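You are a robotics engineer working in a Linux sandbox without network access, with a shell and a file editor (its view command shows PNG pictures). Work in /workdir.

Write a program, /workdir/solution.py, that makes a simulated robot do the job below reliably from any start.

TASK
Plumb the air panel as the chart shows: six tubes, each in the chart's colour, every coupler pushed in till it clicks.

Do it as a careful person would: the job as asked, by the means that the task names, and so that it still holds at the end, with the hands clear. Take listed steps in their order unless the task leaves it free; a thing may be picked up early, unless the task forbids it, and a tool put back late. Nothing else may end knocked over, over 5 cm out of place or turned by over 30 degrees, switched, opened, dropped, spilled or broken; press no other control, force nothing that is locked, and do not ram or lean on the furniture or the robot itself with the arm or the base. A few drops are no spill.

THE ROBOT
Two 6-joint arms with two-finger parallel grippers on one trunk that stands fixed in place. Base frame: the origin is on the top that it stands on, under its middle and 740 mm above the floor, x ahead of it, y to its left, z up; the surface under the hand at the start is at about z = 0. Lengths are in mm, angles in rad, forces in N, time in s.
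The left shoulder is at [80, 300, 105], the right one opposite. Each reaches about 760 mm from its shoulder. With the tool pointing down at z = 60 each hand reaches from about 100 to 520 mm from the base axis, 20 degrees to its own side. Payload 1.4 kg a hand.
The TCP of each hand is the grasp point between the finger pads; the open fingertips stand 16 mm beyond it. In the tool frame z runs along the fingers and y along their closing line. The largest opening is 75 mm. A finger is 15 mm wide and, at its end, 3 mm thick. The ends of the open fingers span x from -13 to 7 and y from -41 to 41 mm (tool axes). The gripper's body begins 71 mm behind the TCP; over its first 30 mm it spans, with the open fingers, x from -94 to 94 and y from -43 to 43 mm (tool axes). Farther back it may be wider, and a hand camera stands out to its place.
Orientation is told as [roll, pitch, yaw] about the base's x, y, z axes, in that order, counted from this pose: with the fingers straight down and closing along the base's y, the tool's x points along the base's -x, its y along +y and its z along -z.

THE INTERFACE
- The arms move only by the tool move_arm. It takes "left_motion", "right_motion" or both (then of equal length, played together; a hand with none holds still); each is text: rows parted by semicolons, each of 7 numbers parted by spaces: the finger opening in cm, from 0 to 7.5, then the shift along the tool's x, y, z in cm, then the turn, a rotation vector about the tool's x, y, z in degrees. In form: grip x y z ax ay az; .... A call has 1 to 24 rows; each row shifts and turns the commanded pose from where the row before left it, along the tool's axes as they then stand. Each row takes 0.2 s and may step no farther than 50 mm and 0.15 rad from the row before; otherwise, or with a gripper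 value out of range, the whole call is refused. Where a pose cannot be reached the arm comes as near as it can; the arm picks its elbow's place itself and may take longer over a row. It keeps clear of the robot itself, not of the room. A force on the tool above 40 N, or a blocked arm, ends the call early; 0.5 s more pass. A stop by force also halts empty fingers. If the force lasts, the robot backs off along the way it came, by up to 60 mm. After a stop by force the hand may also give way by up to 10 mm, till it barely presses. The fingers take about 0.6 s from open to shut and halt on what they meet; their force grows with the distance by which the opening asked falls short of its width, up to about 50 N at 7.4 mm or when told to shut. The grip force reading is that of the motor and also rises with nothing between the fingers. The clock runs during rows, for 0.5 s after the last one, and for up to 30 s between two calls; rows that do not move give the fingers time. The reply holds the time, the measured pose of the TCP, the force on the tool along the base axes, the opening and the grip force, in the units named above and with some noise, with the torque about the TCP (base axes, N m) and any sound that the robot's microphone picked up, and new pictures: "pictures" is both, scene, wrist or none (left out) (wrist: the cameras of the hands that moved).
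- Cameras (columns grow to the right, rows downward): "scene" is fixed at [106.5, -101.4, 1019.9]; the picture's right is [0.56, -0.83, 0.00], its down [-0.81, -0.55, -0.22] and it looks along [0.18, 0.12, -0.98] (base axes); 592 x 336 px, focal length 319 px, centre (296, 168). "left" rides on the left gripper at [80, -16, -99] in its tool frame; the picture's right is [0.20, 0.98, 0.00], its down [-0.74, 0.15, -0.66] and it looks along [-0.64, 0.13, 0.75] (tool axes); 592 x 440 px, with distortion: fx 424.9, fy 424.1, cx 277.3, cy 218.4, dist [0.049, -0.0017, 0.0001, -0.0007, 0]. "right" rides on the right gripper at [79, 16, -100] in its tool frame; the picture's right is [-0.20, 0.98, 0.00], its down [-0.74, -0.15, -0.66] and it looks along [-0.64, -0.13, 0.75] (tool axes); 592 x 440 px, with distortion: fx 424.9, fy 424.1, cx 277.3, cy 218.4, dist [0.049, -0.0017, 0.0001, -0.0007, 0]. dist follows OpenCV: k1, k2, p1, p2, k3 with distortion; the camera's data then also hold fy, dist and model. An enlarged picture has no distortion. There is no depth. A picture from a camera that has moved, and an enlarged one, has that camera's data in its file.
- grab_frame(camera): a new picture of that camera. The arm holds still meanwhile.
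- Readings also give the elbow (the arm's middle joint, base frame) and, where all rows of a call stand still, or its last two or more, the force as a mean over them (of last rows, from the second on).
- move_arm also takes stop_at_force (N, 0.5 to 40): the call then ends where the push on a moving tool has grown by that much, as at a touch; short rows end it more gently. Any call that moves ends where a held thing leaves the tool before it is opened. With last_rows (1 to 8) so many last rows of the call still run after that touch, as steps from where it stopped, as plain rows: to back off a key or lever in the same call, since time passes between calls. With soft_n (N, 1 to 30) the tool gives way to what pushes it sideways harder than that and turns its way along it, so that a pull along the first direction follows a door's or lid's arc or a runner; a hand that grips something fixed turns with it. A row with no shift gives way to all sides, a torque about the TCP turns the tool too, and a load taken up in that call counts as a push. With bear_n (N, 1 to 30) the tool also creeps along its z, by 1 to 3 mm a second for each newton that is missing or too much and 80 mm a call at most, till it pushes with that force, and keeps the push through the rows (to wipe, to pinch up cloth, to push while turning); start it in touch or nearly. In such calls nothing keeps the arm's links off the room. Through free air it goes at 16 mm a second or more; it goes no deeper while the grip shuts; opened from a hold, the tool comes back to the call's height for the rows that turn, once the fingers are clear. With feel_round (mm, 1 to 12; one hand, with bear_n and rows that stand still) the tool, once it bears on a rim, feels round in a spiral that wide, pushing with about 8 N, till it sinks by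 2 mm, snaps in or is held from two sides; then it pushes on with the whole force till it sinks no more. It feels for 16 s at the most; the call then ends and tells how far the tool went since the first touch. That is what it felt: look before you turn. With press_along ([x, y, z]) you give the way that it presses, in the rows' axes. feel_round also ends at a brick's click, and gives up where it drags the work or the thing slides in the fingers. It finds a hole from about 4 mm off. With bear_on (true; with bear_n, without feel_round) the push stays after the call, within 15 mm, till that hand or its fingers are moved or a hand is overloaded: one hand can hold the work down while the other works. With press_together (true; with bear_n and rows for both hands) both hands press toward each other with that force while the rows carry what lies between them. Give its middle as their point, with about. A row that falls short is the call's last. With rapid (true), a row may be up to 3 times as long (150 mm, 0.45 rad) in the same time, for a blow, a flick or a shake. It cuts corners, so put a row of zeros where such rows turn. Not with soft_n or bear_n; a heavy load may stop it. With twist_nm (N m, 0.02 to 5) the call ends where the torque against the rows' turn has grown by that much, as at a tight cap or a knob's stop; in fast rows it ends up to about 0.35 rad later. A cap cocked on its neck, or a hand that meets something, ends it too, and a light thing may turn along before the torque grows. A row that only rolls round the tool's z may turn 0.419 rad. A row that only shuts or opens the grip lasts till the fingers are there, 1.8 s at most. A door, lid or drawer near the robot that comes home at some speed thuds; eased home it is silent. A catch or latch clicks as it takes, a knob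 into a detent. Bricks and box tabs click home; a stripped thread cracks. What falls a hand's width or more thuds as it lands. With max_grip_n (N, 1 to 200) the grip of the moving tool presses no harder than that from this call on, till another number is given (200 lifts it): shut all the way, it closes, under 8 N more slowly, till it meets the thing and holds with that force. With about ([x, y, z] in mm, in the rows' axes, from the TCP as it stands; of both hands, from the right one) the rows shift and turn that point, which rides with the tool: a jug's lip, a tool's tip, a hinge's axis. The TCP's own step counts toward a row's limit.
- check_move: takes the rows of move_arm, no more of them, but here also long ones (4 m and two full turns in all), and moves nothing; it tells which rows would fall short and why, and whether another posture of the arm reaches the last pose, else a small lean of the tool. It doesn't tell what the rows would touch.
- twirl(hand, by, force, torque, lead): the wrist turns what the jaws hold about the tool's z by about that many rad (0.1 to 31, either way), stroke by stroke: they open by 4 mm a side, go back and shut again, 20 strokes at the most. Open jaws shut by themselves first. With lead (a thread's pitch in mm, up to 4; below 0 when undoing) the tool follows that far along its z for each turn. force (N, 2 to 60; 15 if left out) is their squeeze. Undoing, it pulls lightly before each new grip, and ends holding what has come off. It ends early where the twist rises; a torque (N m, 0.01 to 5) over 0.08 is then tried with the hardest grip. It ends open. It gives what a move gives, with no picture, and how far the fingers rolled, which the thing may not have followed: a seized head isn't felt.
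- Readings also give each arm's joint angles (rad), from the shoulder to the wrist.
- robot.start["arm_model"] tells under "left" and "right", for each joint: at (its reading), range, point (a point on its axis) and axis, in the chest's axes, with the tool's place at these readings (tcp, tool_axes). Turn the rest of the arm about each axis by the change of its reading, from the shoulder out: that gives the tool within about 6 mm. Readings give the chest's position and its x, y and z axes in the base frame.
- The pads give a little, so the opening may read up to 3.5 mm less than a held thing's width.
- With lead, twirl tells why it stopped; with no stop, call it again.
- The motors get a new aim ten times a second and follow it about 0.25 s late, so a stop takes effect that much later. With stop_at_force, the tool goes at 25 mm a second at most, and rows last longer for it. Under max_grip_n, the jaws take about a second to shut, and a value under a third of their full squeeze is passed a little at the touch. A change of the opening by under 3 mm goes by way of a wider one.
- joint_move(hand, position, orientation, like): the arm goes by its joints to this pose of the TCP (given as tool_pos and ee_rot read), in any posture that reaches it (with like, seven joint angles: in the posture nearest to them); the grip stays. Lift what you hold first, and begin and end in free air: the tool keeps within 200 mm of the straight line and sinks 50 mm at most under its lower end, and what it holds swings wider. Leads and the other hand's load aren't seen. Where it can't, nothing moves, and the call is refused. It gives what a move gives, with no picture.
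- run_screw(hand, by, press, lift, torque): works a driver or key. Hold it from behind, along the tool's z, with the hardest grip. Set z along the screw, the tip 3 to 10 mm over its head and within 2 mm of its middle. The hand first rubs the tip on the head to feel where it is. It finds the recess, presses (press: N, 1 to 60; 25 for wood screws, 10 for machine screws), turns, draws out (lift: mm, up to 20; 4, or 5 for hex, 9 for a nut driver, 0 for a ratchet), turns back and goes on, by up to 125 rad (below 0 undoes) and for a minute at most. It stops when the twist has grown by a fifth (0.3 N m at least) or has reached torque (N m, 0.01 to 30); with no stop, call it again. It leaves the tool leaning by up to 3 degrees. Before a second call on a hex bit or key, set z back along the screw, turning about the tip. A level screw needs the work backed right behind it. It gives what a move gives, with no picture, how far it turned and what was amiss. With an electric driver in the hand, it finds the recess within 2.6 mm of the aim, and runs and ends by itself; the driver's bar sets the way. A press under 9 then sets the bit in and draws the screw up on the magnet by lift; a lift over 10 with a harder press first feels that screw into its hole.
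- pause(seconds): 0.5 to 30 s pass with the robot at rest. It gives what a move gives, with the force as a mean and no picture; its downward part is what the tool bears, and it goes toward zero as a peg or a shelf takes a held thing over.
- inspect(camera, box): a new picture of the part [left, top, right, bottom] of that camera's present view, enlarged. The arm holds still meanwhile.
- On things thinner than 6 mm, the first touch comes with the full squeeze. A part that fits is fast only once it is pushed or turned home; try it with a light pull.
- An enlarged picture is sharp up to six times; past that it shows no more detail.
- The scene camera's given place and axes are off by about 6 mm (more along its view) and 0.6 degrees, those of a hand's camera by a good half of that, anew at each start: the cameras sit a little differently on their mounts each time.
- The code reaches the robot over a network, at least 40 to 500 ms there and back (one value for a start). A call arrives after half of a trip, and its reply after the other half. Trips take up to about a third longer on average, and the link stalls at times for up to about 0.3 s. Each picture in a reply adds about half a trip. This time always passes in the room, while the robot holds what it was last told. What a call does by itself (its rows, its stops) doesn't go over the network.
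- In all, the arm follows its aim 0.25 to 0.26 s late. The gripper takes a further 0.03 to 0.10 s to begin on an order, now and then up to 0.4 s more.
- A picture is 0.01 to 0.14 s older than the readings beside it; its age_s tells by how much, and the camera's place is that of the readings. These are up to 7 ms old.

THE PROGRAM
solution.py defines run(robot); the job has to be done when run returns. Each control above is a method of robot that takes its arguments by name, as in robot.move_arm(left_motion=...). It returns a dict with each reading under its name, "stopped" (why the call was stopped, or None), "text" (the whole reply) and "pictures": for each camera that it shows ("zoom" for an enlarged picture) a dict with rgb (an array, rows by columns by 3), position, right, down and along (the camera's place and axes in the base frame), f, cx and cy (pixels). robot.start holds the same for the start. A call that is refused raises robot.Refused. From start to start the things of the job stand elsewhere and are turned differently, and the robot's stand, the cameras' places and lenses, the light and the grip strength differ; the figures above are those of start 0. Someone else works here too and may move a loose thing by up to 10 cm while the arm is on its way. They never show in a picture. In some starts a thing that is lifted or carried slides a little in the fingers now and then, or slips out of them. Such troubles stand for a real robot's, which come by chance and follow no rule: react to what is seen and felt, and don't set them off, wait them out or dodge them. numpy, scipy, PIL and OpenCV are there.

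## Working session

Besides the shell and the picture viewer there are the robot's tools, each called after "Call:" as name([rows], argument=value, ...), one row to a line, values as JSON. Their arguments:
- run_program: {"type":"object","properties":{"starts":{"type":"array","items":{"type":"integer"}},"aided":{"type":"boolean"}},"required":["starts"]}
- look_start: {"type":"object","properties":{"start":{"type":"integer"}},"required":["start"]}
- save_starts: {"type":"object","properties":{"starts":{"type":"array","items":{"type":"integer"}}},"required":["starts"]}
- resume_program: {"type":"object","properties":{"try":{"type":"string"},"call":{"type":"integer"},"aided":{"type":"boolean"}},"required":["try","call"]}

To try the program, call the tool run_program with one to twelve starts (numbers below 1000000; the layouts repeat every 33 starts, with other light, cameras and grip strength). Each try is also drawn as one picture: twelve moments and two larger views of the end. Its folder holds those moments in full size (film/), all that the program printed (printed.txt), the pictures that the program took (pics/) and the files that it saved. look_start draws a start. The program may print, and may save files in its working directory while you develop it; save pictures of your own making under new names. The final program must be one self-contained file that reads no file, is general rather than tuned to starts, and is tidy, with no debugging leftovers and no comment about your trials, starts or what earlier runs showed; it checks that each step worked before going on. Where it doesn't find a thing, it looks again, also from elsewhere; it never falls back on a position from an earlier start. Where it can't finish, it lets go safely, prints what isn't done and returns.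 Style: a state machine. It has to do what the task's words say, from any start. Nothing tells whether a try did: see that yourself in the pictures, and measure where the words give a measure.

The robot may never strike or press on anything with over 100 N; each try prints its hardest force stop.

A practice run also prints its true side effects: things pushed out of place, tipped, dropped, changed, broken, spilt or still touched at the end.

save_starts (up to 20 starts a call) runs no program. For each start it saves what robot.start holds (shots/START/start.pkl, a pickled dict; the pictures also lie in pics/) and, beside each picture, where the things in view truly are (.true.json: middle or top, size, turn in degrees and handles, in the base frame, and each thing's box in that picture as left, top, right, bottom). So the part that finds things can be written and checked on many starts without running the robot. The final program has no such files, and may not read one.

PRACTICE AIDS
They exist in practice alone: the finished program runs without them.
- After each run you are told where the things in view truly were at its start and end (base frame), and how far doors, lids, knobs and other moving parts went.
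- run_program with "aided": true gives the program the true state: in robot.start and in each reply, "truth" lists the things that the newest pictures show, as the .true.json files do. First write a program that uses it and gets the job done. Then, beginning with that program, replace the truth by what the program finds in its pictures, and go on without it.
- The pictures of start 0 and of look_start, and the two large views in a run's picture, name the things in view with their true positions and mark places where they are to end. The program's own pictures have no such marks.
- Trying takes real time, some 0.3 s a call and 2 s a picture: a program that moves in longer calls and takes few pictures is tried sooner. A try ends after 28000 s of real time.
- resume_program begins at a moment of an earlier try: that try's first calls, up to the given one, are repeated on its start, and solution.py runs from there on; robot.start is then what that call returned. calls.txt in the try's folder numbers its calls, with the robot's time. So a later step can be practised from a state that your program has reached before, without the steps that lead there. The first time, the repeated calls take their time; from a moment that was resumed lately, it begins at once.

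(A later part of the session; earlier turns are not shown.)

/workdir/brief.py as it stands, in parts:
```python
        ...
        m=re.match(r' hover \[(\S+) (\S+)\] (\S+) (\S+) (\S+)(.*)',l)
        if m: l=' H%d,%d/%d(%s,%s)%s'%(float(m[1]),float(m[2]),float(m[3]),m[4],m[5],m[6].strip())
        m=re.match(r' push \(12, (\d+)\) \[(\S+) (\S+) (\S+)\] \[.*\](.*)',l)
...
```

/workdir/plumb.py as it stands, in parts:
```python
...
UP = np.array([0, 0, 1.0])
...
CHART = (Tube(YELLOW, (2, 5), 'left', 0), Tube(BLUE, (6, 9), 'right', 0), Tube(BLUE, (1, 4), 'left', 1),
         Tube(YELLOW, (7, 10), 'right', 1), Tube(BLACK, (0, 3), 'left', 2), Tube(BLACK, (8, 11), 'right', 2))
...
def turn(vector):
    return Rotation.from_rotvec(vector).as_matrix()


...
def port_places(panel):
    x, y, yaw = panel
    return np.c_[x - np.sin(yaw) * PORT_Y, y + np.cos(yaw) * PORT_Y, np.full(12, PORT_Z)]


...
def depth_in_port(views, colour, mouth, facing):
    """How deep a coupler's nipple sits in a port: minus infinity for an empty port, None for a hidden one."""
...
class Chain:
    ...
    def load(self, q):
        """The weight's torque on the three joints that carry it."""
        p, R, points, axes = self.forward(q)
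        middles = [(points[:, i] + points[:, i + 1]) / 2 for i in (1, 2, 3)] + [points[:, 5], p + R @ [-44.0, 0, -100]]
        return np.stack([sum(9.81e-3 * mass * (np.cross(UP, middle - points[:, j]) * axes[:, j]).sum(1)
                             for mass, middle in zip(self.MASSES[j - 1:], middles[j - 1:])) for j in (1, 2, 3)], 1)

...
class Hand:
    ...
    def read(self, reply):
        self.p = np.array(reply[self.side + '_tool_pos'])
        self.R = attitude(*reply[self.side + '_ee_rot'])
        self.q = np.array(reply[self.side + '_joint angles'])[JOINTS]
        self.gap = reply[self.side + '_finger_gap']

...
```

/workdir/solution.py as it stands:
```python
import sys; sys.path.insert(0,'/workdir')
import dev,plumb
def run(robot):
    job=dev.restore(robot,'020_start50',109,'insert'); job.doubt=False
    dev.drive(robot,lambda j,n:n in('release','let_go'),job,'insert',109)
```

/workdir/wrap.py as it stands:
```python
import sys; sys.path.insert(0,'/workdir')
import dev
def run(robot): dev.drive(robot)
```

```bash
cd /workdir && cat runs/021_start50/log.txt; cp wrap.py solution.py; python3 - <<'E'
import re
s=open('brief.py').read()
s=s.replace("m=re.match(r' push \\(12, (\\d+)\\) \\[","m=re.match(r' push \\(12, ([-\\d., ]+)\\) \\[")
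s=s.replace("m[6].strip())","re.sub(r' ?dip -?[0-3]\\b','',m[6]).replace(' ',''))")
open('brief.py','w').write(s)
E
```

```text
[109 t=197] insert 
   before [-6.2 -0.6 -0.7]
   push (12, 14) [13.  -1.9  2.4] [-14.2, 1.1, 5.9] 
   push (12, 19) [15.2 -2.   2.3] [-21.7, -0.9, 2.7] 
   push (12, 19, -0.14) [17.8 -1.9  3.4] [-21.6, -1.3, 2.6] snap
   push (11, -2.5) [11.   1.   0.4] [2.0, 0.2, -0.4] 
[114 t=207] release 
plugged 2B
RESULT plugged 8 tries [0 1 1 0 1 1 1 1 0 1 1 0] calls 115 t 210.4 cpu 0
```

Call:
run_program(starts=[33,37,38,40,42,47,50,51,55,60,62,63], aided=true)

```text
start 33: the program ran to its end; ended at 291 s after 169 calls; force stops 0; side effects: none; picture: runs/022_start33/film.png
truly, at the start (base frame, mm): black air tube middle [247.0, 371.0, 4.0]; black coupler middle [356.0, 369.0, 7.0], turned -108.0 degrees; black coupler middle [337.0, 308.0, 7.0], turned -108.0 degrees; blue air tube middle [179.0, 155.0, 6.0]; blue coupler middle [285.0, 186.0, 7.0], turned -90.0 degrees; blue coupler middle [281.0, 122.0, 8.0], turned -90.0 degrees; yellow air tube middle [272.0, 102.0, 4.0]; yellow coupler middle [380.0, 117.0, 7.0], turned -100.0 degrees; yellow coupler middle [370.0, 54.0, 7.0], turned -99.0 degrees; blue air tube middle [226.0, -80.0, 4.0]; blue coupler middle [328.0, -41.0, 7.0], turned -86.0 degrees; blue coupler middle [333.0, -104.0, 7.0], turned -86.0 degrees; yellow air tube middle [271.0, -228.0, 7.0]; yellow coupler middle [368.0, -184.0, 7.0], turned -83.0 degrees; yellow coupler middle [376.0, -248.0, 7.0], turned -83.0 degrees; black air tube middle [201.0, -239.0, 4.0]
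truly, at the end (base frame, mm): black air tube middle [344.0, 195.0, 27.0]; black coupler middle [435.0, 300.0, 40.0], turned -90.0 degrees; black coupler middle [435.0, 90.0, 40.0], turned -90.0 degrees; blue air tube middle [338.0, 135.0, 24.0]; blue coupler middle [435.0, 220.0, 40.0], turned -90.0 degrees; blue coupler middle [435.0, 50.0, 40.0], turned -90.0 degrees; yellow air tube middle [338.0, 91.0, 21.0]; yellow coupler middle [435.0, 170.0, 40.0], turned -90.0 degrees; yellow coupler middle [435.0, 10.0, 40.0], turned -91.0 degrees; blue air tube middle [338.0, -109.0, 21.0]; blue coupler middle [435.0, -30.0, 40.0], turned -90.0 degrees; blue coupler middle [435.0, -190.0, 40.0], turned -91.0 degrees; yellow air tube middle [340.0, -155.0, 23.0]; yellow coupler middle [435.0, -70.0, 39.0], turned -90.0 degrees; yellow coupler middle [435.0, -240.0, 40.0], turned -91.0 degrees; black air tube middle [344.0, -215.0, 27.0]
RESULT plugged 12 tries [1.  1.  1.  1.  1.1 1.  1.  1.  1.  1.  1.  1. ] calls 169 t 291.1 cpu 22

start 37: the program ran to its end; ended at 397 s after 223 calls; force stops 0; side effects: none; picture: runs/022_start37/film.png
truly, at the start (base frame, mm): black air tube middle [285.0, 282.0, 4.0]; black coupler middle [379.0, 335.0, 7.0], turned -77.0 degrees; black coupler middle [395.0, 273.0, 7.0], turned -76.0 degrees; blue air tube middle [237.0, 194.0, 4.0]; blue coupler middle [345.0, 220.0, 7.0], turned -92.0 degrees; blue coupler middle [338.0, 157.0, 7.0], turned -95.0 degrees; yellow air tube middle [227.0, -11.0, 4.0]; yellow coupler middle [304.0, 67.0, 7.0], turned -62.0 degrees; yellow coupler middle [334.0, 11.0, 7.0], turned -62.0 degrees; blue air tube middle [295.0, 23.0, 11.0]; blue coupler middle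 [394.0, 67.0, 7.0], turned -86.0 degrees; blue coupler middle [399.0, 3.0, 7.0], turned -86.0 degrees; yellow air tube middle [288.0, -232.0, 4.0]; yellow coupler middle [379.0, -172.0, 7.0], turned -73.0 degrees; yellow coupler middle [397.0, -233.0, 7.0], turned -73.0 degrees; black air tube middle [213.0, -304.0, 4.0]
truly, at the end (base frame, mm): black air tube middle [344.0, 196.0, 27.0]; black coupler middle [435.0, 300.0, 40.0], turned -90.0 degrees; black coupler middle [435.0, 90.0, 40.0], turned -90.0 degrees; blue air tube middle [338.0, 135.0, 24.0]; blue coupler middle [435.0, 220.0, 40.0], turned -90.0 degrees; blue coupler middle [435.0, 50.0, 40.0], turned -90.0 degrees; yellow air tube middle [338.0, 91.0, 22.0]; yellow coupler middle [435.0, 170.0, 40.0], turned -90.0 degrees; yellow coupler middle [435.0, 10.0, 40.0], turned -91.0 degrees; blue air tube middle [337.0, -113.0, 27.0]; blue coupler middle [435.0, -30.0, 40.0], turned -90.0 degrees; blue coupler middle [435.0, -190.0, 40.0], turned -90.0 degrees; yellow air tube middle [339.0, -155.0, 21.0]; yellow coupler middle [435.0, -70.0, 40.0], turned -90.0 degrees; yellow coupler middle [435.0, -240.0, 40.0], turned -90.0 degrees; black air tube middle [343.0, -214.0, 28.0]
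RESULT plugged 12 tries [1. 1. 1. 1. 1. 4. 1. 1. 1. 1. 1. 1.] calls 223 t 396.7 cpu 28

start 38: the program ran to its end; ended at 292 s after 169 calls; force stops 0; side effects: none; picture: runs/022_start38/film.png
truly, at the start (base frame, mm): black air tube middle [275.0, 324.0, 4.0]; black coupler middle [371.0, 377.0, 7.0], turned -78.0 degrees; black coupler middle [384.0, 315.0, 7.0], turned -78.0 degrees; blue air tube middle [178.0, 112.0, 5.0]; blue coupler middle [286.0, 132.0, 7.0], turned -97.0 degrees; blue coupler middle [276.0, 68.0, 8.0], turned -96.0 degrees; yellow air tube middle [288.0, 68.0, 4.0]; yellow coupler middle [387.0, 115.0, 7.0], turned -82.0 degrees; yellow coupler middle [396.0, 51.0, 7.0], turned -82.0 degrees; blue air tube middle [289.0, -88.0, 4.0]; blue coupler middle [396.0, -65.0, 7.0], turned -95.0 degrees; blue coupler middle [391.0, -128.0, 7.0], turned -95.0 degrees; yellow air tube middle [215.0, -236.0, 4.0]; yellow coupler middle [278.0, -148.0, 7.0], turned -53.0 degrees; yellow coupler middle [317.0, -199.0, 7.0], turned -53.0 degrees; black air tube middle [287.0, -395.0, 4.0]
truly, at the end (base frame, mm): black air tube middle [344.0, 195.0, 27.0]; black coupler middle [435.0, 300.0, 40.0], turned -90.0 degrees; black coupler middle [435.0, 90.0, 40.0], turned -90.0 degrees; blue air tube middle [338.0, 135.0, 24.0]; blue coupler middle [435.0, 220.0, 40.0], turned -90.0 degrees; blue coupler middle [435.0, 50.0, 40.0], turned -90.0 degrees; yellow air tube middle [338.0, 90.0, 21.0]; yellow coupler middle [435.0, 170.0, 40.0], turned -90.0 degrees; yellow coupler middle [435.0, 10.0, 40.0], turned -90.0 degrees; blue air tube middle [338.0, -110.0, 21.0]; blue coupler middle [435.0, -30.0, 40.0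], turned -90.0 degrees; blue coupler middle [435.0, -190.0, 40.0], turned -90.0 degrees; yellow air tube middle [338.0, -154.0, 23.0]; yellow coupler middle [435.0, -70.0, 40.0], turned -90.0 degrees; yellow coupler middle [435.0, -240.0, 40.0], turned -90.0 degrees; black air tube middle [344.0, -215.0, 26.0]
RESULT plugged 12 tries [1.  1.1 1.  1.  1.  1.  1.  1.  1.  1.  1.  1. ] calls 169 t 291.5 cpu 24

start 40: the program crashed; ended at 602 s after 383 calls; force stops 0; side effects: ap yellow2 tube b is still touched; picture: runs/022_start40/film.png
truly, at the start (base frame, mm): black air tube middle [264.0, 231.0, 7.0]; black coupler middle [331.0, 306.0, 7.0], turned -66.0 degrees; black coupler middle [379.0, 258.0, 8.0], turned -64.0 degrees; blue air tube middle [292.0, 197.0, 4.0]; blue coupler middle [404.0, 185.0, 7.0], turned -114.0 degrees; blue coupler middle [372.0, 127.0, 7.0], turned -108.0 degrees; yellow air tube middle [275.0, -91.0, 6.0]; yellow coupler middle [374.0, -58.0, 7.0], turned -90.0 degrees; yellow coupler middle [384.0, -121.0, 7.0], turned -92.0 degrees; blue air tube middle [270.0, -125.0, 4.0]; blue coupler middle [376.0, -90.0, 7.0], turned -89.0 degrees; blue coupler middle [373.0, -154.0, 7.0], turned -89.0 degrees; yellow air tube middle [259.0, -230.0, 4.0]; yellow coupler middle [368.0, -234.0, 7.0], turned -109.0 degrees; yellow coupler middle [347.0, -295.0, 7.0], turned -109.0 degrees; black air tube middle [256.0, -347.0, 4.0]
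truly, at the end (base frame, mm): black air tube middle [343.0, 146.0, 28.0]; black coupler middle [435.0, 250.0, 40.0], turned -90.0 degrees; black coupler middle [435.0, 40.0, 40.0], turned -90.0 degrees; blue air tube middle [338.0, 86.0, 23.0]; blue coupler middle [435.0, 170.0, 40.0], turned -90.0 degrees; blue coupler middle [435.0, 0.0, 40.0], turned -90.0 degrees; yellow air tube middle [302.0, 83.0, 12.0]; yellow coupler middle [435.0, 120.0, 40.0], turned -89.0 degrees; yellow coupler middle [332.0, -44.0, 7.0], turned -141.0 degrees; blue air tube middle [338.0, -158.0, 21.0]; blue coupler middle [435.0, -80.0, 40.0], turned -90.0 degrees; blue coupler middle [435.0, -240.0, 40.0], turned -92.0 degrees; yellow air tube middle [339.0, -204.0, 23.0]; yellow coupler middle [435.0, -120.0, 40.0], turned -90.0 degrees; yellow coupler middle [435.0, -290.0, 40.0], turned -90.0 degrees; black air tube middle [344.0, -265.0, 26.0]
RESULT plugged 11 tries [1. 1. 1. 1. 1. 9. 1. 1. 1. 1. 1. 1.] calls 383 t 601.5 cpu 31
time cap

start 42: the program ran to its end; ended at 271 s after 176 calls; force stops 0; side effects: none; picture: runs/022_start42/film.png
truly, at the start (base frame, mm): black air tube middle [238.0, 340.0, 4.0]; black coupler middle [346.0, 356.0, 7.0], turned -99.0 degrees; black coupler middle [336.0, 292.0, 7.0], turned -99.0 degrees; blue air tube middle [234.0, 194.0, 4.0]; blue coupler middle [329.0, 247.0, 7.0], turned -78.0 degrees; blue coupler middle [343.0, 185.0, 7.0], turned -78.0 degrees; yellow air tube middle [253.0, 86.0, 4.0]; yellow coupler middle [360.0, 110.0, 7.0], turned -94.0 degrees; yellow coupler middle [355.0, 46.0, 7.0], turned -94.0 degrees; blue air tube middle [297.0, -12.0, 4.0]; blue coupler middle [404.0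, 11.0, 7.0], turned -95.0 degrees; blue coupler middle [398.0, -53.0, 7.0], turned -95.0 degrees; yellow air tube middle [174.0, -49.0, 5.0]; yellow coupler middle [277.0, -14.0, 8.0], turned -89.0 degrees; yellow coupler middle [281.0, -78.0, 7.0], turned -89.0 degrees; black air tube middle [290.0, -287.0, 4.0]
truly, at the end (base frame, mm): black air tube middle [343.0, 244.0, 27.0]; black coupler middle [435.0, 350.0, 40.0], turned -90.0 degrees; black coupler middle [435.0, 140.0, 40.0], turned -90.0 degrees; blue air tube middle [339.0, 184.0, 20.0]; blue coupler middle [435.0, 270.0, 40.0], turned -90.0 degrees; blue coupler middle [435.0, 100.0, 39.0], turned -90.0 degrees; yellow air tube middle [337.0, 140.0, 23.0]; yellow coupler middle [433.0, 220.0, 40.0], turned -90.0 degrees; yellow coupler middle [435.0, 60.0, 40.0], turned -90.0 degrees; blue air tube middle [343.0, -83.0, 22.0]; blue coupler middle [435.0, 19.0, 40.0], turned -88.0 degrees; blue coupler middle [435.0, -140.0, 40.0], turned -89.0 degrees; yellow air tube middle [339.0, -99.0, 22.0]; yellow coupler middle [435.0, -20.0, 39.0], turned -89.0 degrees; yellow coupler middle [434.0, -190.0, 40.0], turned -90.0 degrees; black air tube middle [343.0, -165.0, 27.0]
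RESULT plugged 12 tries [1.  1.  1.  1.  1.  1.  1.  1.  1.  1.  1.1 1. ] calls 176 t 271.3 cpu 22

start 47: the program ran to its end; ended at 304 s after 177 calls; force stops 0; side effects: none; picture: runs/022_start47/film.png
truly, at the start (base frame, mm): black air tube middle [244.0, 358.0, 4.0]; black coupler middle [352.0, 344.0, 7.0], turned -115.0 degrees; black coupler middle [326.0, 285.0, 7.0], turned -115.0 degrees; blue air tube middle [192.0, 143.0, 4.0]; blue coupler middle [292.0, 186.0, 7.0], turned -84.0 degrees; blue coupler middle [299.0, 123.0, 7.0], turned -84.0 degrees; yellow air tube middle [302.0, 82.0, 4.0]; yellow coupler middle [402.0, 133.0, 7.0], turned -87.0 degrees; yellow coupler middle [406.0, 69.0, 7.0], turned -87.0 degrees; blue air tube middle [261.0, -66.0, 4.0]; blue coupler middle [366.0, -36.0, 7.0], turned -91.0 degrees; blue coupler middle [365.0, -100.0, 7.0], turned -91.0 degrees; yellow air tube middle [238.0, -253.0, 4.0]; yellow coupler middle [311.0, -173.0, 7.0], turned -59.0 degrees; yellow coupler middle [344.0, -228.0, 7.0], turned -59.0 degrees; black air tube middle [294.0, -256.0, 11.0]
truly, at the end (base frame, mm): black air tube middle [344.0, 195.0, 27.0]; black coupler middle [435.0, 300.0, 40.0], turned -90.0 degrees; black coupler middle [435.0, 90.0, 40.0], turned -90.0 degrees; blue air tube middle [338.0, 135.0, 24.0]; blue coupler middle [435.0, 220.0, 40.0], turned -90.0 degrees; blue coupler middle [435.0, 50.0, 40.0], turned -90.0 degrees; yellow air tube middle [338.0, 84.0, 21.0]; yellow coupler middle [435.0, 170.0, 40.0], turned -90.0 degrees; yellow coupler middle [435.0, 10.0, 40.0], turned -91.0 degrees; blue air tube middle [338.0, -110.0, 21.0]; blue coupler middle [435.0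, -30.0, 40.0], turned -90.0 degrees; blue coupler middle [435.0, -190.0, 40.0], turned -90.0 degrees; yellow air tube middle [338.0, -156.0, 23.0]; yellow coupler middle [435.0, -70.0, 40.0], turned -90.0 degrees; yellow coupler middle [435.0, -240.0, 40.0], turned -89.0 degrees; black air tube middle [344.0, -214.0, 29.0]
RESULT plugged 12 tries [1. 1. 1. 1. 1. 1. 1. 1. 1. 1. 1. 1.] calls 177 t 303.7 cpu 27

start 50: the program ran to its end; ended at 297 s after 161 calls; force stops 0; side effects: none; picture: runs/022_start50/film.png
truly, at the start (base frame, mm): black air tube middle [275.0, 234.0, 4.0]; black coupler middle [346.0, 316.0, 7.0], turned -57.0 degrees; black coupler middle [381.0, 263.0, 7.0], turned -59.0 degrees; blue air tube middle [224.0, 144.0, 6.0]; blue coupler middle [313.0, 195.0, 7.0], turned -80.0 degrees; blue coupler middle [337.0, 144.0, 7.0], turned -77.0 degrees; yellow air tube middle [298.0, 69.0, 4.0]; yellow coupler middle [405.0, 91.0, 7.0], turned -95.0 degrees; yellow coupler middle [399.0, 28.0, 7.0], turned -95.0 degrees; blue air tube middle [282.0, -102.0, 4.0]; blue coupler middle [387.0, -71.0, 7.0], turned -90.0 degrees; blue coupler middle [387.0, -135.0, 7.0], turned -90.0 degrees; yellow air tube middle [220.0, -129.0, 6.0]; yellow coupler middle [322.0, -89.0, 7.0], turned -86.0 degrees; yellow coupler middle [326.0, -153.0, 7.0], turned -87.0 degrees; black air tube middle [293.0, -288.0, 4.0]
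truly, at the end (base frame, mm): black air tube middle [344.0, 195.0, 27.0]; black coupler middle [435.0, 300.0, 40.0], turned -90.0 degrees; black coupler middle [435.0, 90.0, 40.0], turned -90.0 degrees; blue air tube middle [338.0, 135.0, 21.0]; blue coupler middle [435.0, 220.0, 40.0], turned -90.0 degrees; blue coupler middle [434.0, 50.0, 40.0], turned -91.0 degrees; yellow air tube middle [337.0, 91.0, 23.0]; yellow coupler middle [435.0, 170.0, 40.0], turned -90.0 degrees; yellow coupler middle [435.0, 10.0, 40.0], turned -90.0 degrees; blue air tube middle [342.0, -130.0, 21.0]; blue coupler middle [435.0, -30.0, 40.0], turned -89.0 degrees; blue coupler middle [435.0, -190.0, 40.0], turned -89.0 degrees; yellow air tube middle [339.0, -147.0, 22.0]; yellow coupler middle [435.0, -70.0, 40.0], turned -90.0 degrees; yellow coupler middle [434.0, -240.0, 39.0], turned -91.0 degrees; black air tube middle [344.0, -214.0, 27.0]
RESULT plugged 12 tries [1. 1. 1. 1. 1. 1. 1. 1. 1. 1. 1. 1.] calls 161 t 296.7 cpu 17

start 51: the program ran to its end; ended at 362 s after 219 calls; force stops 0; side effects: none; picture: runs/022_start51/film.png
truly, at the start (base frame, mm): black air tube middle [185.0, 249.0, 5.0]; black coupler middle [258.0, 331.0, 7.0], turned -59.0 degrees; black coupler middle [290.0, 275.0, 8.0], turned -58.0 degrees; blue air tube middle [237.0, 226.0, 6.0]; blue coupler middle [346.0, 218.0, 7.0], turned -111.0 degrees; blue coupler middle [322.0, 159.0, 7.0], turned -111.0 degrees; yellow air tube middle [282.0, 20.0, 4.0]; yellow coupler middle [370.0, 85.0, 7.0], turned -71.0 degrees; yellow coupler middle [391.0, 25.0, 7.0], turned -71.0 degrees; blue air tube middle [283.0, -100.0, 4.0]; blue coupler middle [373.0, -38.0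, 7.0], turned -72.0 degrees; blue coupler middle [392.0, -99.0, 7.0], turned -72.0 degrees; yellow air tube middle [215.0, -197.0, 4.0]; yellow coupler middle [310.0, -143.0, 7.0], turned -77.0 degrees; yellow coupler middle [324.0, -205.0, 7.0], turned -77.0 degrees; black air tube middle [190.0, -361.0, 4.0]
truly, at the end (base frame, mm): black air tube middle [344.0, 194.0, 24.0]; black coupler middle [435.0, 300.0, 40.0], turned -90.0 degrees; black coupler middle [435.0, 90.0, 39.0], turned -90.0 degrees; blue air tube middle [338.0, 136.0, 25.0]; blue coupler middle [435.0, 220.0, 40.0], turned -90.0 degrees; blue coupler middle [435.0, 50.0, 40.0], turned -90.0 degrees; yellow air tube middle [338.0, 90.0, 21.0]; yellow coupler middle [435.0, 170.0, 40.0], turned -90.0 degrees; yellow coupler middle [435.0, 10.0, 40.0], turned -90.0 degrees; blue air tube middle [337.0, -109.0, 23.0]; blue coupler middle [435.0, -30.0, 40.0], turned -90.0 degrees; blue coupler middle [435.0, -190.0, 40.0], turned -90.0 degrees; yellow air tube middle [339.0, -156.0, 21.0]; yellow coupler middle [435.0, -70.0, 40.0], turned -90.0 degrees; yellow coupler middle [435.0, -240.0, 40.0], turned -90.0 degrees; black air tube middle [344.0, -215.0, 27.0]
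RESULT plugged 12 tries [1. 1. 1. 1. 1. 1. 1. 2. 1. 1. 1. 1.] calls 219 t 361.9 cpu 23

start 55: the program ran to its end; ended at 262 s after 158 calls; force stops 0; side effects: none; picture: runs/022_start55/film.png
truly, at the start (base frame, mm): black air tube middle [233.0, 302.0, 4.0]; black coupler middle [342.0, 309.0, 7.0], turned -103.0 degrees; black coupler middle [327.0, 246.0, 7.0], turned -103.0 degrees; blue air tube middle [214.0, 102.0, 6.0]; blue coupler middle [274.0, 182.0, 7.0], turned -64.0 degrees; blue coupler middle [332.0, 128.0, 7.0], turned -63.0 degrees; yellow air tube middle [231.0, 74.0, 6.0]; yellow coupler middle [345.0, 51.0, 7.0], turned -112.0 degrees; yellow coupler middle [305.0, 11.0, 7.0], turned -107.0 degrees; blue air tube middle [267.0, -85.0, 4.0]; blue coupler middle [369.0, -46.0, 7.0], turned -86.0 degrees; blue coupler middle [373.0, -110.0, 7.0], turned -86.0 degrees; yellow air tube middle [150.0, -91.0, 5.0]; yellow coupler middle [258.0, -84.0, 8.0], turned -104.0 degrees; yellow coupler middle [245.0, -146.0, 7.0], turned -104.0 degrees; black air tube middle [276.0, -321.0, 4.0]
truly, at the end (base frame, mm): black air tube middle [344.0, 195.0, 26.0]; black coupler middle [435.0, 300.0, 40.0], turned -90.0 degrees; black coupler middle [435.0, 90.0, 40.0], turned -90.0 degrees; blue air tube middle [338.0, 135.0, 23.0]; blue coupler middle [435.0, 220.0, 40.0], turned -90.0 degrees; blue coupler middle [435.0, 50.0, 40.0], turned -90.0 degrees; yellow air tube middle [338.0, 90.0, 21.0]; yellow coupler middle [435.0, 170.0, 39.0], turned -90.0 degrees; yellow coupler middle [435.0, 10.0, 40.0], turned -90.0 degrees; blue air tube middle [338.0, -110.0, 21.0]; blue coupler middle [435.0, -30.0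, 40.0], turned -91.0 degrees; blue coupler middle [435.0, -190.0, 40.0], turned -90.0 degrees; yellow air tube middle [339.0, -155.0, 23.0]; yellow coupler middle [435.0, -70.0, 40.0], turned -91.0 degrees; yellow coupler middle [435.0, -240.0, 40.0], turned -90.0 degrees; black air tube middle [344.0, -215.0, 26.0]
RESULT plugged 12 tries [1. 1. 1. 1. 1. 1. 1. 1. 1. 1. 1. 1.] calls 158 t 262.3 cpu 17

start 60: the program ran to its end; ended at 321 s after 182 calls; force stops 0; side effects: none; picture: runs/022_start60/film.png
truly, at the start (base frame, mm): black air tube middle [243.0, 454.0, 4.0]; black coupler middle [351.0, 436.0, 7.0], turned -117.0 degrees; black coupler middle [322.0, 379.0, 7.0], turned -117.0 degrees; blue air tube middle [280.0, 235.0, 4.0]; blue coupler middle [378.0, 282.0, 7.0], turned -82.0 degrees; blue coupler middle [387.0, 218.0, 7.0], turned -82.0 degrees; yellow air tube middle [247.0, 108.0, 6.0]; yellow coupler middle [346.0, 163.0, 7.0], turned -73.0 degrees; yellow coupler middle [349.0, 105.0, 7.0], turned -73.0 degrees; blue air tube middle [253.0, 38.0, 6.0]; blue coupler middle [356.0, 63.0, 7.0], turned -95.0 degrees; blue coupler middle [359.0, 0.0, 7.0], turned -96.0 degrees; yellow air tube middle [209.0, -132.0, 4.0]; yellow coupler middle [302.0, -76.0, 7.0], turned -76.0 degrees; yellow coupler middle [318.0, -138.0, 7.0], turned -76.0 degrees; black air tube middle [255.0, -212.0, 4.0]
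truly, at the end (base frame, mm): black air tube middle [344.0, 294.0, 27.0]; black coupler middle [435.0, 400.0, 40.0], turned -90.0 degrees; black coupler middle [435.0, 190.0, 40.0], turned -90.0 degrees; blue air tube middle [339.0, 234.0, 21.0]; blue coupler middle [435.0, 320.0, 40.0], turned -89.0 degrees; blue coupler middle [435.0, 150.0, 40.0], turned -90.0 degrees; yellow air tube middle [343.0, 167.0, 25.0]; yellow coupler middle [435.0, 270.0, 39.0], turned -89.0 degrees; yellow coupler middle [435.0, 110.0, 40.0], turned -90.0 degrees; blue air tube middle [347.0, 18.0, 22.0]; blue coupler middle [434.0, 70.0, 40.0], turned -91.0 degrees; blue coupler middle [435.0, -90.0, 40.0], turned -91.0 degrees; yellow air tube middle [339.0, -55.0, 22.0]; yellow coupler middle [435.0, 30.0, 40.0], turned -90.0 degrees; yellow coupler middle [435.0, -140.0, 40.0], turned -90.0 degrees; black air tube middle [344.0, -114.0, 26.0]
RESULT plugged 12 tries [1.  1.  1.  1.  1.  1.  1.  1.  1.  1.1 1.  1. ] calls 182 t 321.1 cpu 27

start 62: the program ran to its end; ended at 354 s after 199 calls; force stops 0; side effects: none; picture: runs/022_start62/film.png
truly, at the start (base frame, mm): black air tube middle [188.0, 189.0, 5.0]; black coupler middle [277.0, 267.0, 8.0], turned -62.0 degrees; black coupler middle [297.0, 172.0, 7.0], turned -78.0 degrees; blue air tube middle [291.0, 252.0, 4.0]; blue coupler middle [398.0, 230.0, 7.0], turned -119.0 degrees; blue coupler middle [366.0, 174.0, 7.0], turned -117.0 degrees; yellow air tube middle [262.0, 112.0, 4.0]; yellow coupler middle [377.0, 109.0, 7.0], turned -119.0 degrees; yellow coupler middle [345.0, 54.0, 7.0], turned -119.0 degrees; blue air tube middle [266.0, -42.0, 4.0]; blue coupler middle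 [374.0, -24.0, 7.0], turned -97.0 degrees; blue coupler middle [366.0, -87.0, 7.0], turned -97.0 degrees; yellow air tube middle [221.0, -210.0, 4.0]; yellow coupler middle [326.0, -182.0, 7.0], turned -92.0 degrees; yellow coupler middle [324.0, -246.0, 7.0], turned -92.0 degrees; black air tube middle [282.0, -398.0, 4.0]
truly, at the end (base frame, mm): black air tube middle [345.0, 195.0, 22.0]; black coupler middle [435.0, 300.0, 40.0], turned -90.0 degrees; black coupler middle [435.0, 90.0, 39.0], turned -90.0 degrees; blue air tube middle [338.0, 135.0, 23.0]; blue coupler middle [435.0, 220.0, 40.0], turned -90.0 degrees; blue coupler middle [435.0, 50.0, 40.0], turned -90.0 degrees; yellow air tube middle [340.0, 79.0, 20.0]; yellow coupler middle [435.0, 170.0, 40.0], turned -90.0 degrees; yellow coupler middle [435.0, 10.0, 40.0], turned -90.0 degrees; blue air tube middle [338.0, -110.0, 21.0]; blue coupler middle [435.0, -30.0, 40.0], turned -90.0 degrees; blue coupler middle [435.0, -190.0, 40.0], turned -90.0 degrees; yellow air tube middle [338.0, -154.0, 23.0]; yellow coupler middle [435.0, -70.0, 40.0], turned -90.0 degrees; yellow coupler middle [435.0, -240.0, 40.0], turned -90.0 degrees; black air tube middle [344.0, -215.0, 26.0]
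RESULT plugged 12 tries [2. 1. 1. 2. 1. 1. 1. 1. 1. 1. 1. 1.] calls 199 t 354.2 cpu 23

start 63: the program crashed; ended at 602 s after 301 calls; force stops 0; side effects: none; picture: runs/022_start63/film.png
truly, at the start (base frame, mm): black air tube middle [190.0, 147.0, 5.0]; black coupler middle [285.0, 202.0, 8.0], turned -78.0 degrees; black coupler middle [299.0, 138.0, 7.0], turned -77.0 degrees; blue air tube middle [287.0, 205.0, 4.0]; blue coupler middle [396.0, 208.0, 7.0], turned -105.0 degrees; blue coupler middle [379.0, 146.0, 7.0], turned -105.0 degrees; yellow air tube middle [276.0, 24.0, 4.0]; yellow coupler middle [378.0, 64.0, 7.0], turned -85.0 degrees; yellow coupler middle [383.0, 1.0, 7.0], turned -85.0 degrees; blue air tube middle [257.0, -159.0, 4.0]; blue coupler middle [355.0, -111.0, 7.0], turned -81.0 degrees; blue coupler middle [365.0, -174.0, 7.0], turned -81.0 degrees; yellow air tube middle [271.0, -272.0, 4.0]; yellow coupler middle [370.0, -235.0, 7.0], turned -82.0 degrees; yellow coupler middle [379.0, -299.0, 7.0], turned -82.0 degrees; black air tube middle [196.0, -338.0, 4.0]
truly, at the end (base frame, mm): black air tube middle [345.0, 146.0, 21.0]; black coupler middle [434.0, 250.0, 40.0], turned -90.0 degrees; black coupler middle [435.0, 40.0, 40.0], turned -90.0 degrees; blue air tube middle [338.0, 85.0, 24.0]; blue coupler middle [435.0, 170.0, 40.0], turned -90.0 degrees; blue coupler middle [435.0, 0.0, 40.0], turned -91.0 degrees; yellow air tube middle [337.0, 41.0, 22.0]; yellow coupler middle [435.0, 120.0, 40.0], turned -90.0 degrees; yellow coupler middle [434.0, -40.0, 40.0], turned -91.0 degrees; blue air tube middle [338.0, -159.0, 20.0]; blue coupler middle [435.0, -80.0, 40.0], turned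 -90.0 degrees; blue coupler middle [435.0, -240.0, 40.0], turned -91.0 degrees; yellow air tube middle [339.0, -201.0, 23.0]; yellow coupler middle [435.0, -120.0, 40.0], turned -90.0 degrees; yellow coupler middle [435.0, -290.0, 40.0], turned -90.0 degrees; black air tube middle [344.0, -265.0, 26.0]
RESULT plugged 12 tries [2. 1. 1. 3. 1. 3. 1. 1. 1. 1. 1. 1.] calls 301 t 601.5 cpu 36
time cap
```

```bash
cd /workdir; python3 brief.py 022_start40 022_start63 022_start37 | cut -c1-420; grep -A12 "approach SIDE B" runs/022_start42/log.txt | cut -c1-100; grep "port SIDE B" runs/022_start*/log.txt | tr '\n' ' '
```

```text
===== 022_start40
[0 t=0] survey stock al337,313/23 al386,266/27 ul414,195/-21 ul384,137/-14 ll389,-48/0 ur392,-80/0 ll400,-111/-2 ur391,-144/1 lr386,-222/-17 lr366,-283/-17 ar385,-332/-15 ar371,-395/-14
[160 t=260] check_ports G z-1.6 g13.0 P14:12,2,0 P19:14,3,0 P19, -0.14:13,2,0 P19, 0.12:13,3,0 >> call 175 heard: pop P14:13,2,1 snap OK
[181 t=293] check_ports G z-1.6 g13.0 P14:11,2,0 P19:13,3,0 P19, -0.14:12,2,1 P19, 0.12:12,3,-1 >> call 197 heard: pop P14:12,2,0 snap >> call 203 heard: pop P14:3,2,-2 OK
[209 t=334] check_ports G z-0.7 g12.7 P14:11,2,0 P19:13,3,0 P19, -0.14:12,2,1 P19, 0.12:12,3,0 >> call 226 heard: pop P14:12,2,0 snap >> call 232 heard: pop P14:2,3,-2 P14:1,6,-2 P14:2,0,-3 P14:1,4,7
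[250 t=393] lay_down
[252 t=395] let_go
[253 t=398] check_ports
[255 t=402] scan stock ll357,-41/-46
[268 t=426] check_ports G z-1.9 g13.0 P14:11,2,0 P19:13,3,0 P19, -0.14:11,2,0 P19, 0.12:13,3,0 >> call 284 heard: pop P14:12,2,0 snap >> call 290 heard: pop P14:1,4,-7 P14:12,2,0 snap >> call 299 heard: pop P14:11,1,0 snap >> call 305 heard: pop P14:1,0,9
[308 t=484] lay_down
[310 t=486] let_go
[311 t=489] check_ports
[313 t=492] scan stock ll357,-41/-46
[327 t=517] check_ports G z-1.5 g13.0 P14:11,2,0 P19:12,3,0 P19, -0.14:11,2,0 P19, 0.12:12,3,-1 >> call 342 heard: pop P14:11,2,1 snap >> call 348 heard: pop P14:1,1,-6 P14:1,7,0 P14:11,2,0 snap >> call 365 heard: pop P14:6,3,7
[369 t=578] lay_down
[371 t=581] let_go
[372 t=584] check_ports
[374 t=587] scan stock ll347,-35/-48
[377 t=594] 1B H348,-37/-49 G z0.9 g12.7
===== 022_start63
[0 t=0] survey stock ul386,221/-12 al275,209/14 ul371,157/-12 al293,147/15 ll374,75/7 ll381,11/6 ur359,-99/11 ur371,-161/11 lr379,-224/9 lr390,-287/9 ar315,-312/-7(0.90,0.15) ar308,-375/-7
[112 t=232] P H318,113/25(0.67,0.12)
[116 t=236] scan stock al327,130/10(0.66,0.37) al304,105/42(0.58,0.19) ar315,-310/-7 ar308,-375/-8
[142 t=295] OUT H328,132/7(0.66,0.39)dip5 G(7,7,7) z8. g0.0
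[151 t=309] let_go
[152 t=314] scan stock al328,128/3(0.68,0.19) al322,104/17(0.70,0.29)
[168 t=347] P H330,102/-45(0.55,0.4) H329,105/-49(0.62,0.22) G(21,-7,14) z4. g13.3 s1.0 P14:14,4,-1 P19:16,6,0 P19, -0.14:17,5,0 P19, 0.12:12,6,-1 P14:9,4,4 P19:16,5,0 P19, -0.14:17,5,1 P19, 0.12:13,6,0 P14:15,5,-2 P19:16,6,-1 P19, -0.14:18,5,0 P19, 0.12:12,6,-3 P14:9,8,0 P19:10,9,0 P19, -0.14:16,5,0 P19, 0.12:12,6,-1 P14:8,-1,0 P19:10,0,0 P19, -0.14:9,0,-2 P19, 0.12:10,0,-2 P14:9,4,10 P19:10,5,10 P19, -0.14:10,5,9 P
[228 t=458] lay_down
[230 t=461] let_go
[231 t=464] scan stock al348,46/-49
[247 t=497] check_ports G z-0.9 g12.7 P14:11,4,0 P19:13,6,0 P19, -0.14:11,5,0 P19, 0.12:13,6,0 >> call 262 heard: pop P14:12,5,0 snap OK
[267 t=537] check_ports G z-0.6 g12.7 P14:11,4,0 P19:13,6,0 P19, -0.14:12,5,0 P19, 0.12:13,6,0 >> call 283 heard: pop P14:12,5,1 snap >> call 292 heard: pop P14:2,5,-7 P14:12,6,0 snap OK
[300 t=599] check_ports
===== 022_start37
[0 t=0] survey stock al377,339/16 al392,278/12 ul346,224/-1 ul340,161/-3 ur398,72/4 ll309,71/26(0.53,0.21) ll340,14/28(1.00,0.13) ur404,9/4 lr386,-165/16 lr404,-226/16 ar337,-284/-5 ar315,-337/-1
[7 t=12] scan stock al379,341/16 al393,278/12 ul346,224/-1 ul341,161/-3 ur398,71/6 ll309,70/26(0.54,0.20) ll341,15/28(1.00,0.12) ur404,10/4 lr387,-166/16 lr406,-228/16 ar337,-285/-5 ar315,-338/-5 stock al377,341/13 al393,280/12 ul346,224/-1 ul341,161/-3 ur398,71/6 ll309,70/26(0.54,0.20) ll341,15/28(1.00,0.12) ur404,10/4 lr387,-166/16 lr406,-228/16 ar338,-285/0 ar315,-338/-5 stock al377,341/13 al393,280/12 ul347,226/0
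[160 t=286] check_ports G z0.6 g12.6 P14:12,3,0 P19:13,3,1 P19, -0.14:12,3,1 P19, 0.12:13,3,0 >> call 176 heard: pop P14:12,2,2 snap OK
[180 t=321] check_ports G z1.1 g12.6 P14:11,2,0 P19:12,3,0 P19, -0.14:11,3,0 P19, 0.12:12,3,0 >> call 195 heard: pop P14:11,2,0 snap OK
[199 t=354] check_ports G z0.5 g12.6 P14:11,3,0 P19:12,4,0 P19, -0.14:11,3,0 P19, 0.12:12,4,0 >> call 215 heard: pop P14:11,3,0 snap OK
[220 t=390] check_ports
[222 t=394] finish
[7 t=10] approach SIDE B
   hover [348.9 111.3] -3.6 0.97 0.01 (-0.47, 0) dip 1 
   T [360.0, 110.0, 7.0] -4.0 90
[10 t=17] grasp 
   grip (0, 0, 0) [-1.1  0.2 -0.5] 12.8
[12 t=21] carry 
   held [-8.1 -0.  15.7] slid 0.0
   T [389.0, 220.0, 41.0] 0.0 91
[13 t=23] insert 
   before [-7.8 -0.  -0.2]
   push (12, 14) [18.1  1.8  1.6] [-11.3, 2.6, -7.9] snap
   push (11, -2.5) [12.2 -1.3 -0.2] [9.0, -0.4, -7.8] 
[18 t=31] release 
runs/022_start33/log.txt:   port SIDE B 11.9 runs/022_start37/log.txt:   port SIDE B 11.7 runs/022_start37/log.txt:   port SIDE B 11.6 runs/022_start37/log.txt:   port SIDE B 11.7 runs/022_start37/log.txt:   port SIDE B 11.6 runs/022_start38/log.txt:   port SIDE B 11.4 runs/022_start40/log.txt:   port SIDE B 11.7 runs/022_start40/log.txt:   port SIDE B 11.3 runs/022_start40/log.txt:   port SIDE B 11.2 runs/022_start40/log.txt:   port SIDE B 10.7 runs/022_start40/log.txt:   port SIDE B 11.2 runs/022_start40/log.txt:   port SIDE B 10.4 runs/022_start40/log.txt:   port SIDE B 11.0 runs/022_start40/log.txt:   port SIDE B 11.1 runs/022_start42/log.txt:   port SIDE B 11.0 runs/022_start47/log.txt:   port SIDE B 12.0 runs/022_start50/log.txt:   port SIDE B 11.9 runs/022_start51/log.txt:   port SIDE B 11.8 runs/022_start51/log.txt:   port SIDE B 11.6 runs/022_start55/log.txt:   port SIDE B 12.9 runs/022_start60/log.txt: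   port SIDE B 9.3 runs/022_start62/log.txt:   port SIDE B 11.9 runs/022_start63/log.txt:   port SIDE B 11.5 runs/022_start63/log.txt:   port SIDE B 11.6 
```

```bash
cd /workdir && cat > mkports.py <<'E'
import glob,pickle,numpy as np,data,plumb,sys
from multiprocessing import Pool
def f(run):
    V=data.views(run,('check_ports',)); out=[]
    for i in range(0,len(V)-3,4):
        g=V[i:i+4]; T={}
        for x in g:
            for t in x[5] or []:
                if t['name'].endswith('coupler'): T[round(t['centre'][1],-1),t['name']]=t['centre']
        out.append((run,g[0][0],[x[3] for x in g],g[0][4]['panel'],g[0][4]['plugged'],T))
    return out[:2]
runs=[r[5:] for r in sorted(glob.glob('runs/02[02]*'))]
with Pool(2) as p: R=sum(p.map(f,runs),[])
pickle.dump(R,open('ports.pkl','wb')); print(len(R))
E
python3 mkports.py; cat > evalports.py <<'E'
import pickle,numpy as np,plumb,sys
from plumb import *
R=pickle.load(open('ports.pkl','rb'))
COL={p:t.colour for t in CHART for p in t.ports}
def test(label,show=False):
    D=[]
    for run,n,views,panel,plugged,T in R:
        d=[plumb.depth_in_port(views,COL[p],port_places(panel)[p],turn(panel[2]*UP)) for p in range(12)]
        if show: print(run,n,' '.join(('%5.1f'%x if x is not None else ' None')+(' ' if p in plugged else '*') for p,x in enumerate(d)))
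        D.append([x if x is not None and p in plugged and x>-50 else np.nan for p,x in enumerate(d)])
    D=np.array(D,float); np.set_printoptions(precision=1,suppress=True,linewidth=200)
    print(label,'\n mean',np.nanmean(D,0),'\n min ',np.nanmin(D,0),'\n max ',np.nanmax(D,0),'nan',np.isnan(D).sum())
if __name__=='__main__': test('now',True)
E
python3 evalports.py; python3 - <<'E'
import dev
last=None
for n,s,r in dev.load('022_start42'):
    for t in r.get('truth') or []:
        if t['name']=='yellow coupler' and abs(t['centre'][1]-220)<3 and t['centre']!=last: last=t['centre']; print(n,s,last,t['tilt'],t['yaw'])
E
```

```text
30
020_start33 174  12.7   13.3   12.3   11.6   12.4   12.9   11.9   12.9   12.1   12.7   12.4   12.9 
020_start37 152  10.7   12.5   12.0   12.3   13.3   12.5   13.0   13.3   12.5   11.9   12.8   11.7 
020_start38 150  10.4   12.2   11.6   11.6   12.8   13.0   12.0   13.0   11.3   10.9   11.7   10.8 
020_start40 163  11.1   11.8   11.4   11.3   12.3   11.6   12.7   13.0   11.8   12.0   12.5   10.8 
020_start42 190  12.1   12.7   11.2   11.3   12.0   11.9   13.5   13.0   12.1   12.5   11.1*  12.1 
020_start47 137  12.0   13.0   13.0   12.6   13.5   13.1   12.3   -inf*  -inf   12.2   -inf*   5.7 
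020_start47 148  11.9   13.2   13.2   12.8   13.6   14.2   11.8   -inf*  -inf*  11.5   -inf*  10.4 
020_start50 202  12.2   12.6   11.6   11.5   10.4   11.5   13.2   -inf*  12.4   13.1   11.1   11.5 
020_start51 150  11.0   12.3   12.0   11.8   12.3   11.9   12.6   10.5   12.3   12.8   12.0   12.1 
020_start55 146  12.1   13.9   13.5   13.7   14.6   13.7   13.7   14.4   13.0   13.0   12.9   10.1 
020_start60 153  11.3   12.4   10.7   11.2   12.1   10.9   -inf*  -inf   12.6   -inf*  12.3   12.9 
020_start60 225  11.1   12.6   10.9   11.5   12.2   10.9   -inf*  -inf*  11.6   None*  -inf   11.6 
020_start62 184  12.0   12.3   11.6   12.1   12.1    7.0   13.4   13.2   12.6   13.7   13.7   12.8 
020_start63 203  11.0   11.5   11.6   11.3   12.9   12.5   11.6   12.2   11.1   11.8   12.6   11.2 
022_start33 167  12.9   12.4   11.9   11.6   12.6   11.9   12.4   11.5   12.0   12.1   11.4   12.7 
022_start37 161  10.8   11.8   11.7   11.7   12.8    7.5   13.0   13.2   11.7   11.7   12.3   11.4 
022_start37 181  10.6   11.5   11.6   11.3   12.2    7.1   13.3   12.9   11.7   11.5   11.4   10.8 
022_start38 167  10.5   11.6   11.4   11.4   11.5   11.9   12.2   12.1   11.5   11.3   12.1   11.2 
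022_start40 161  11.2   11.8   11.7   11.2   12.5    7.5   12.6   13.1   11.8   12.4   12.7   10.9 
022_start40 182  10.9   11.1   11.3   10.9   12.1    7.1   11.7   12.3   10.6   11.6   11.7   11.3 
022_start42 174  12.1   12.6   11.0   11.7   12.1   12.5   13.5   11.9   12.1   12.8   11.9   11.4 
022_start47 175  12.0   12.6   12.0   12.0   13.1   12.4   12.3   11.8   10.9   11.6   11.4   11.0 
022_start50 159  12.3   12.7   11.9   11.7   11.3   11.1   12.4   13.3   11.8   12.4   11.2   11.8 
022_start51 138  -inf*  12.6   11.8   -inf*  12.6   12.2   11.2   -inf*  -inf*  11.9   -inf*  -inf*
022_start51 217  11.4   11.8   11.6   10.7   12.2   11.7   12.4   12.2   11.8   12.3   12.4   11.8 
022_start55 156  11.7   14.8   12.9   13.8   14.2   14.8   13.9   13.9   13.6   13.0   12.0   11.9 
022_start60 180  11.1   13.9    9.3   12.4   12.7   12.2   11.8   11.9   11.3   11.4   11.2   11.4 
022_start62 197  11.5   11.7   11.9   10.6   11.4   10.6   12.6   11.6   11.7   11.9   11.9   12.0 
022_start63 248  10.1   11.0   11.5   11.5   11.7    6.8   11.5   10.6   10.7   11.4   11.9   11.1 
022_start63 268  10.3   11.8   11.6   11.7   11.8    7.2   11.0   11.0   10.6   11.4   11.7   10.9 
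now 
 mean [11.4 12.4 11.7 11.8 12.4 11.1 12.5 12.4 11.8 12.1 12.  11.3] 
 min  [10.1 11.   9.3 10.6 10.4  6.8 11.  10.5 10.6 10.9 11.1  5.7] 
 max  [12.9 14.8 13.5 13.8 14.6 14.8 13.9 14.4 13.6 13.7 13.7 12.9] nan 21
13 carry [389.0, 220.0, 41.0] 91 -90.0
14 insert [412.0, 219.0, 37.0] 91 -90.0
15 insert [414.0, 219.0, 41.0] 91 -90.0
16 insert [413.0, 220.0, 41.0] 91 -90.0
17 insert [435.0, 220.0, 40.0] 91 -90.0
18 insert [434.0, 220.0, 40.0] 91 -90.0
19 release [433.0, 220.0, 40.0] 91 -90.0
```

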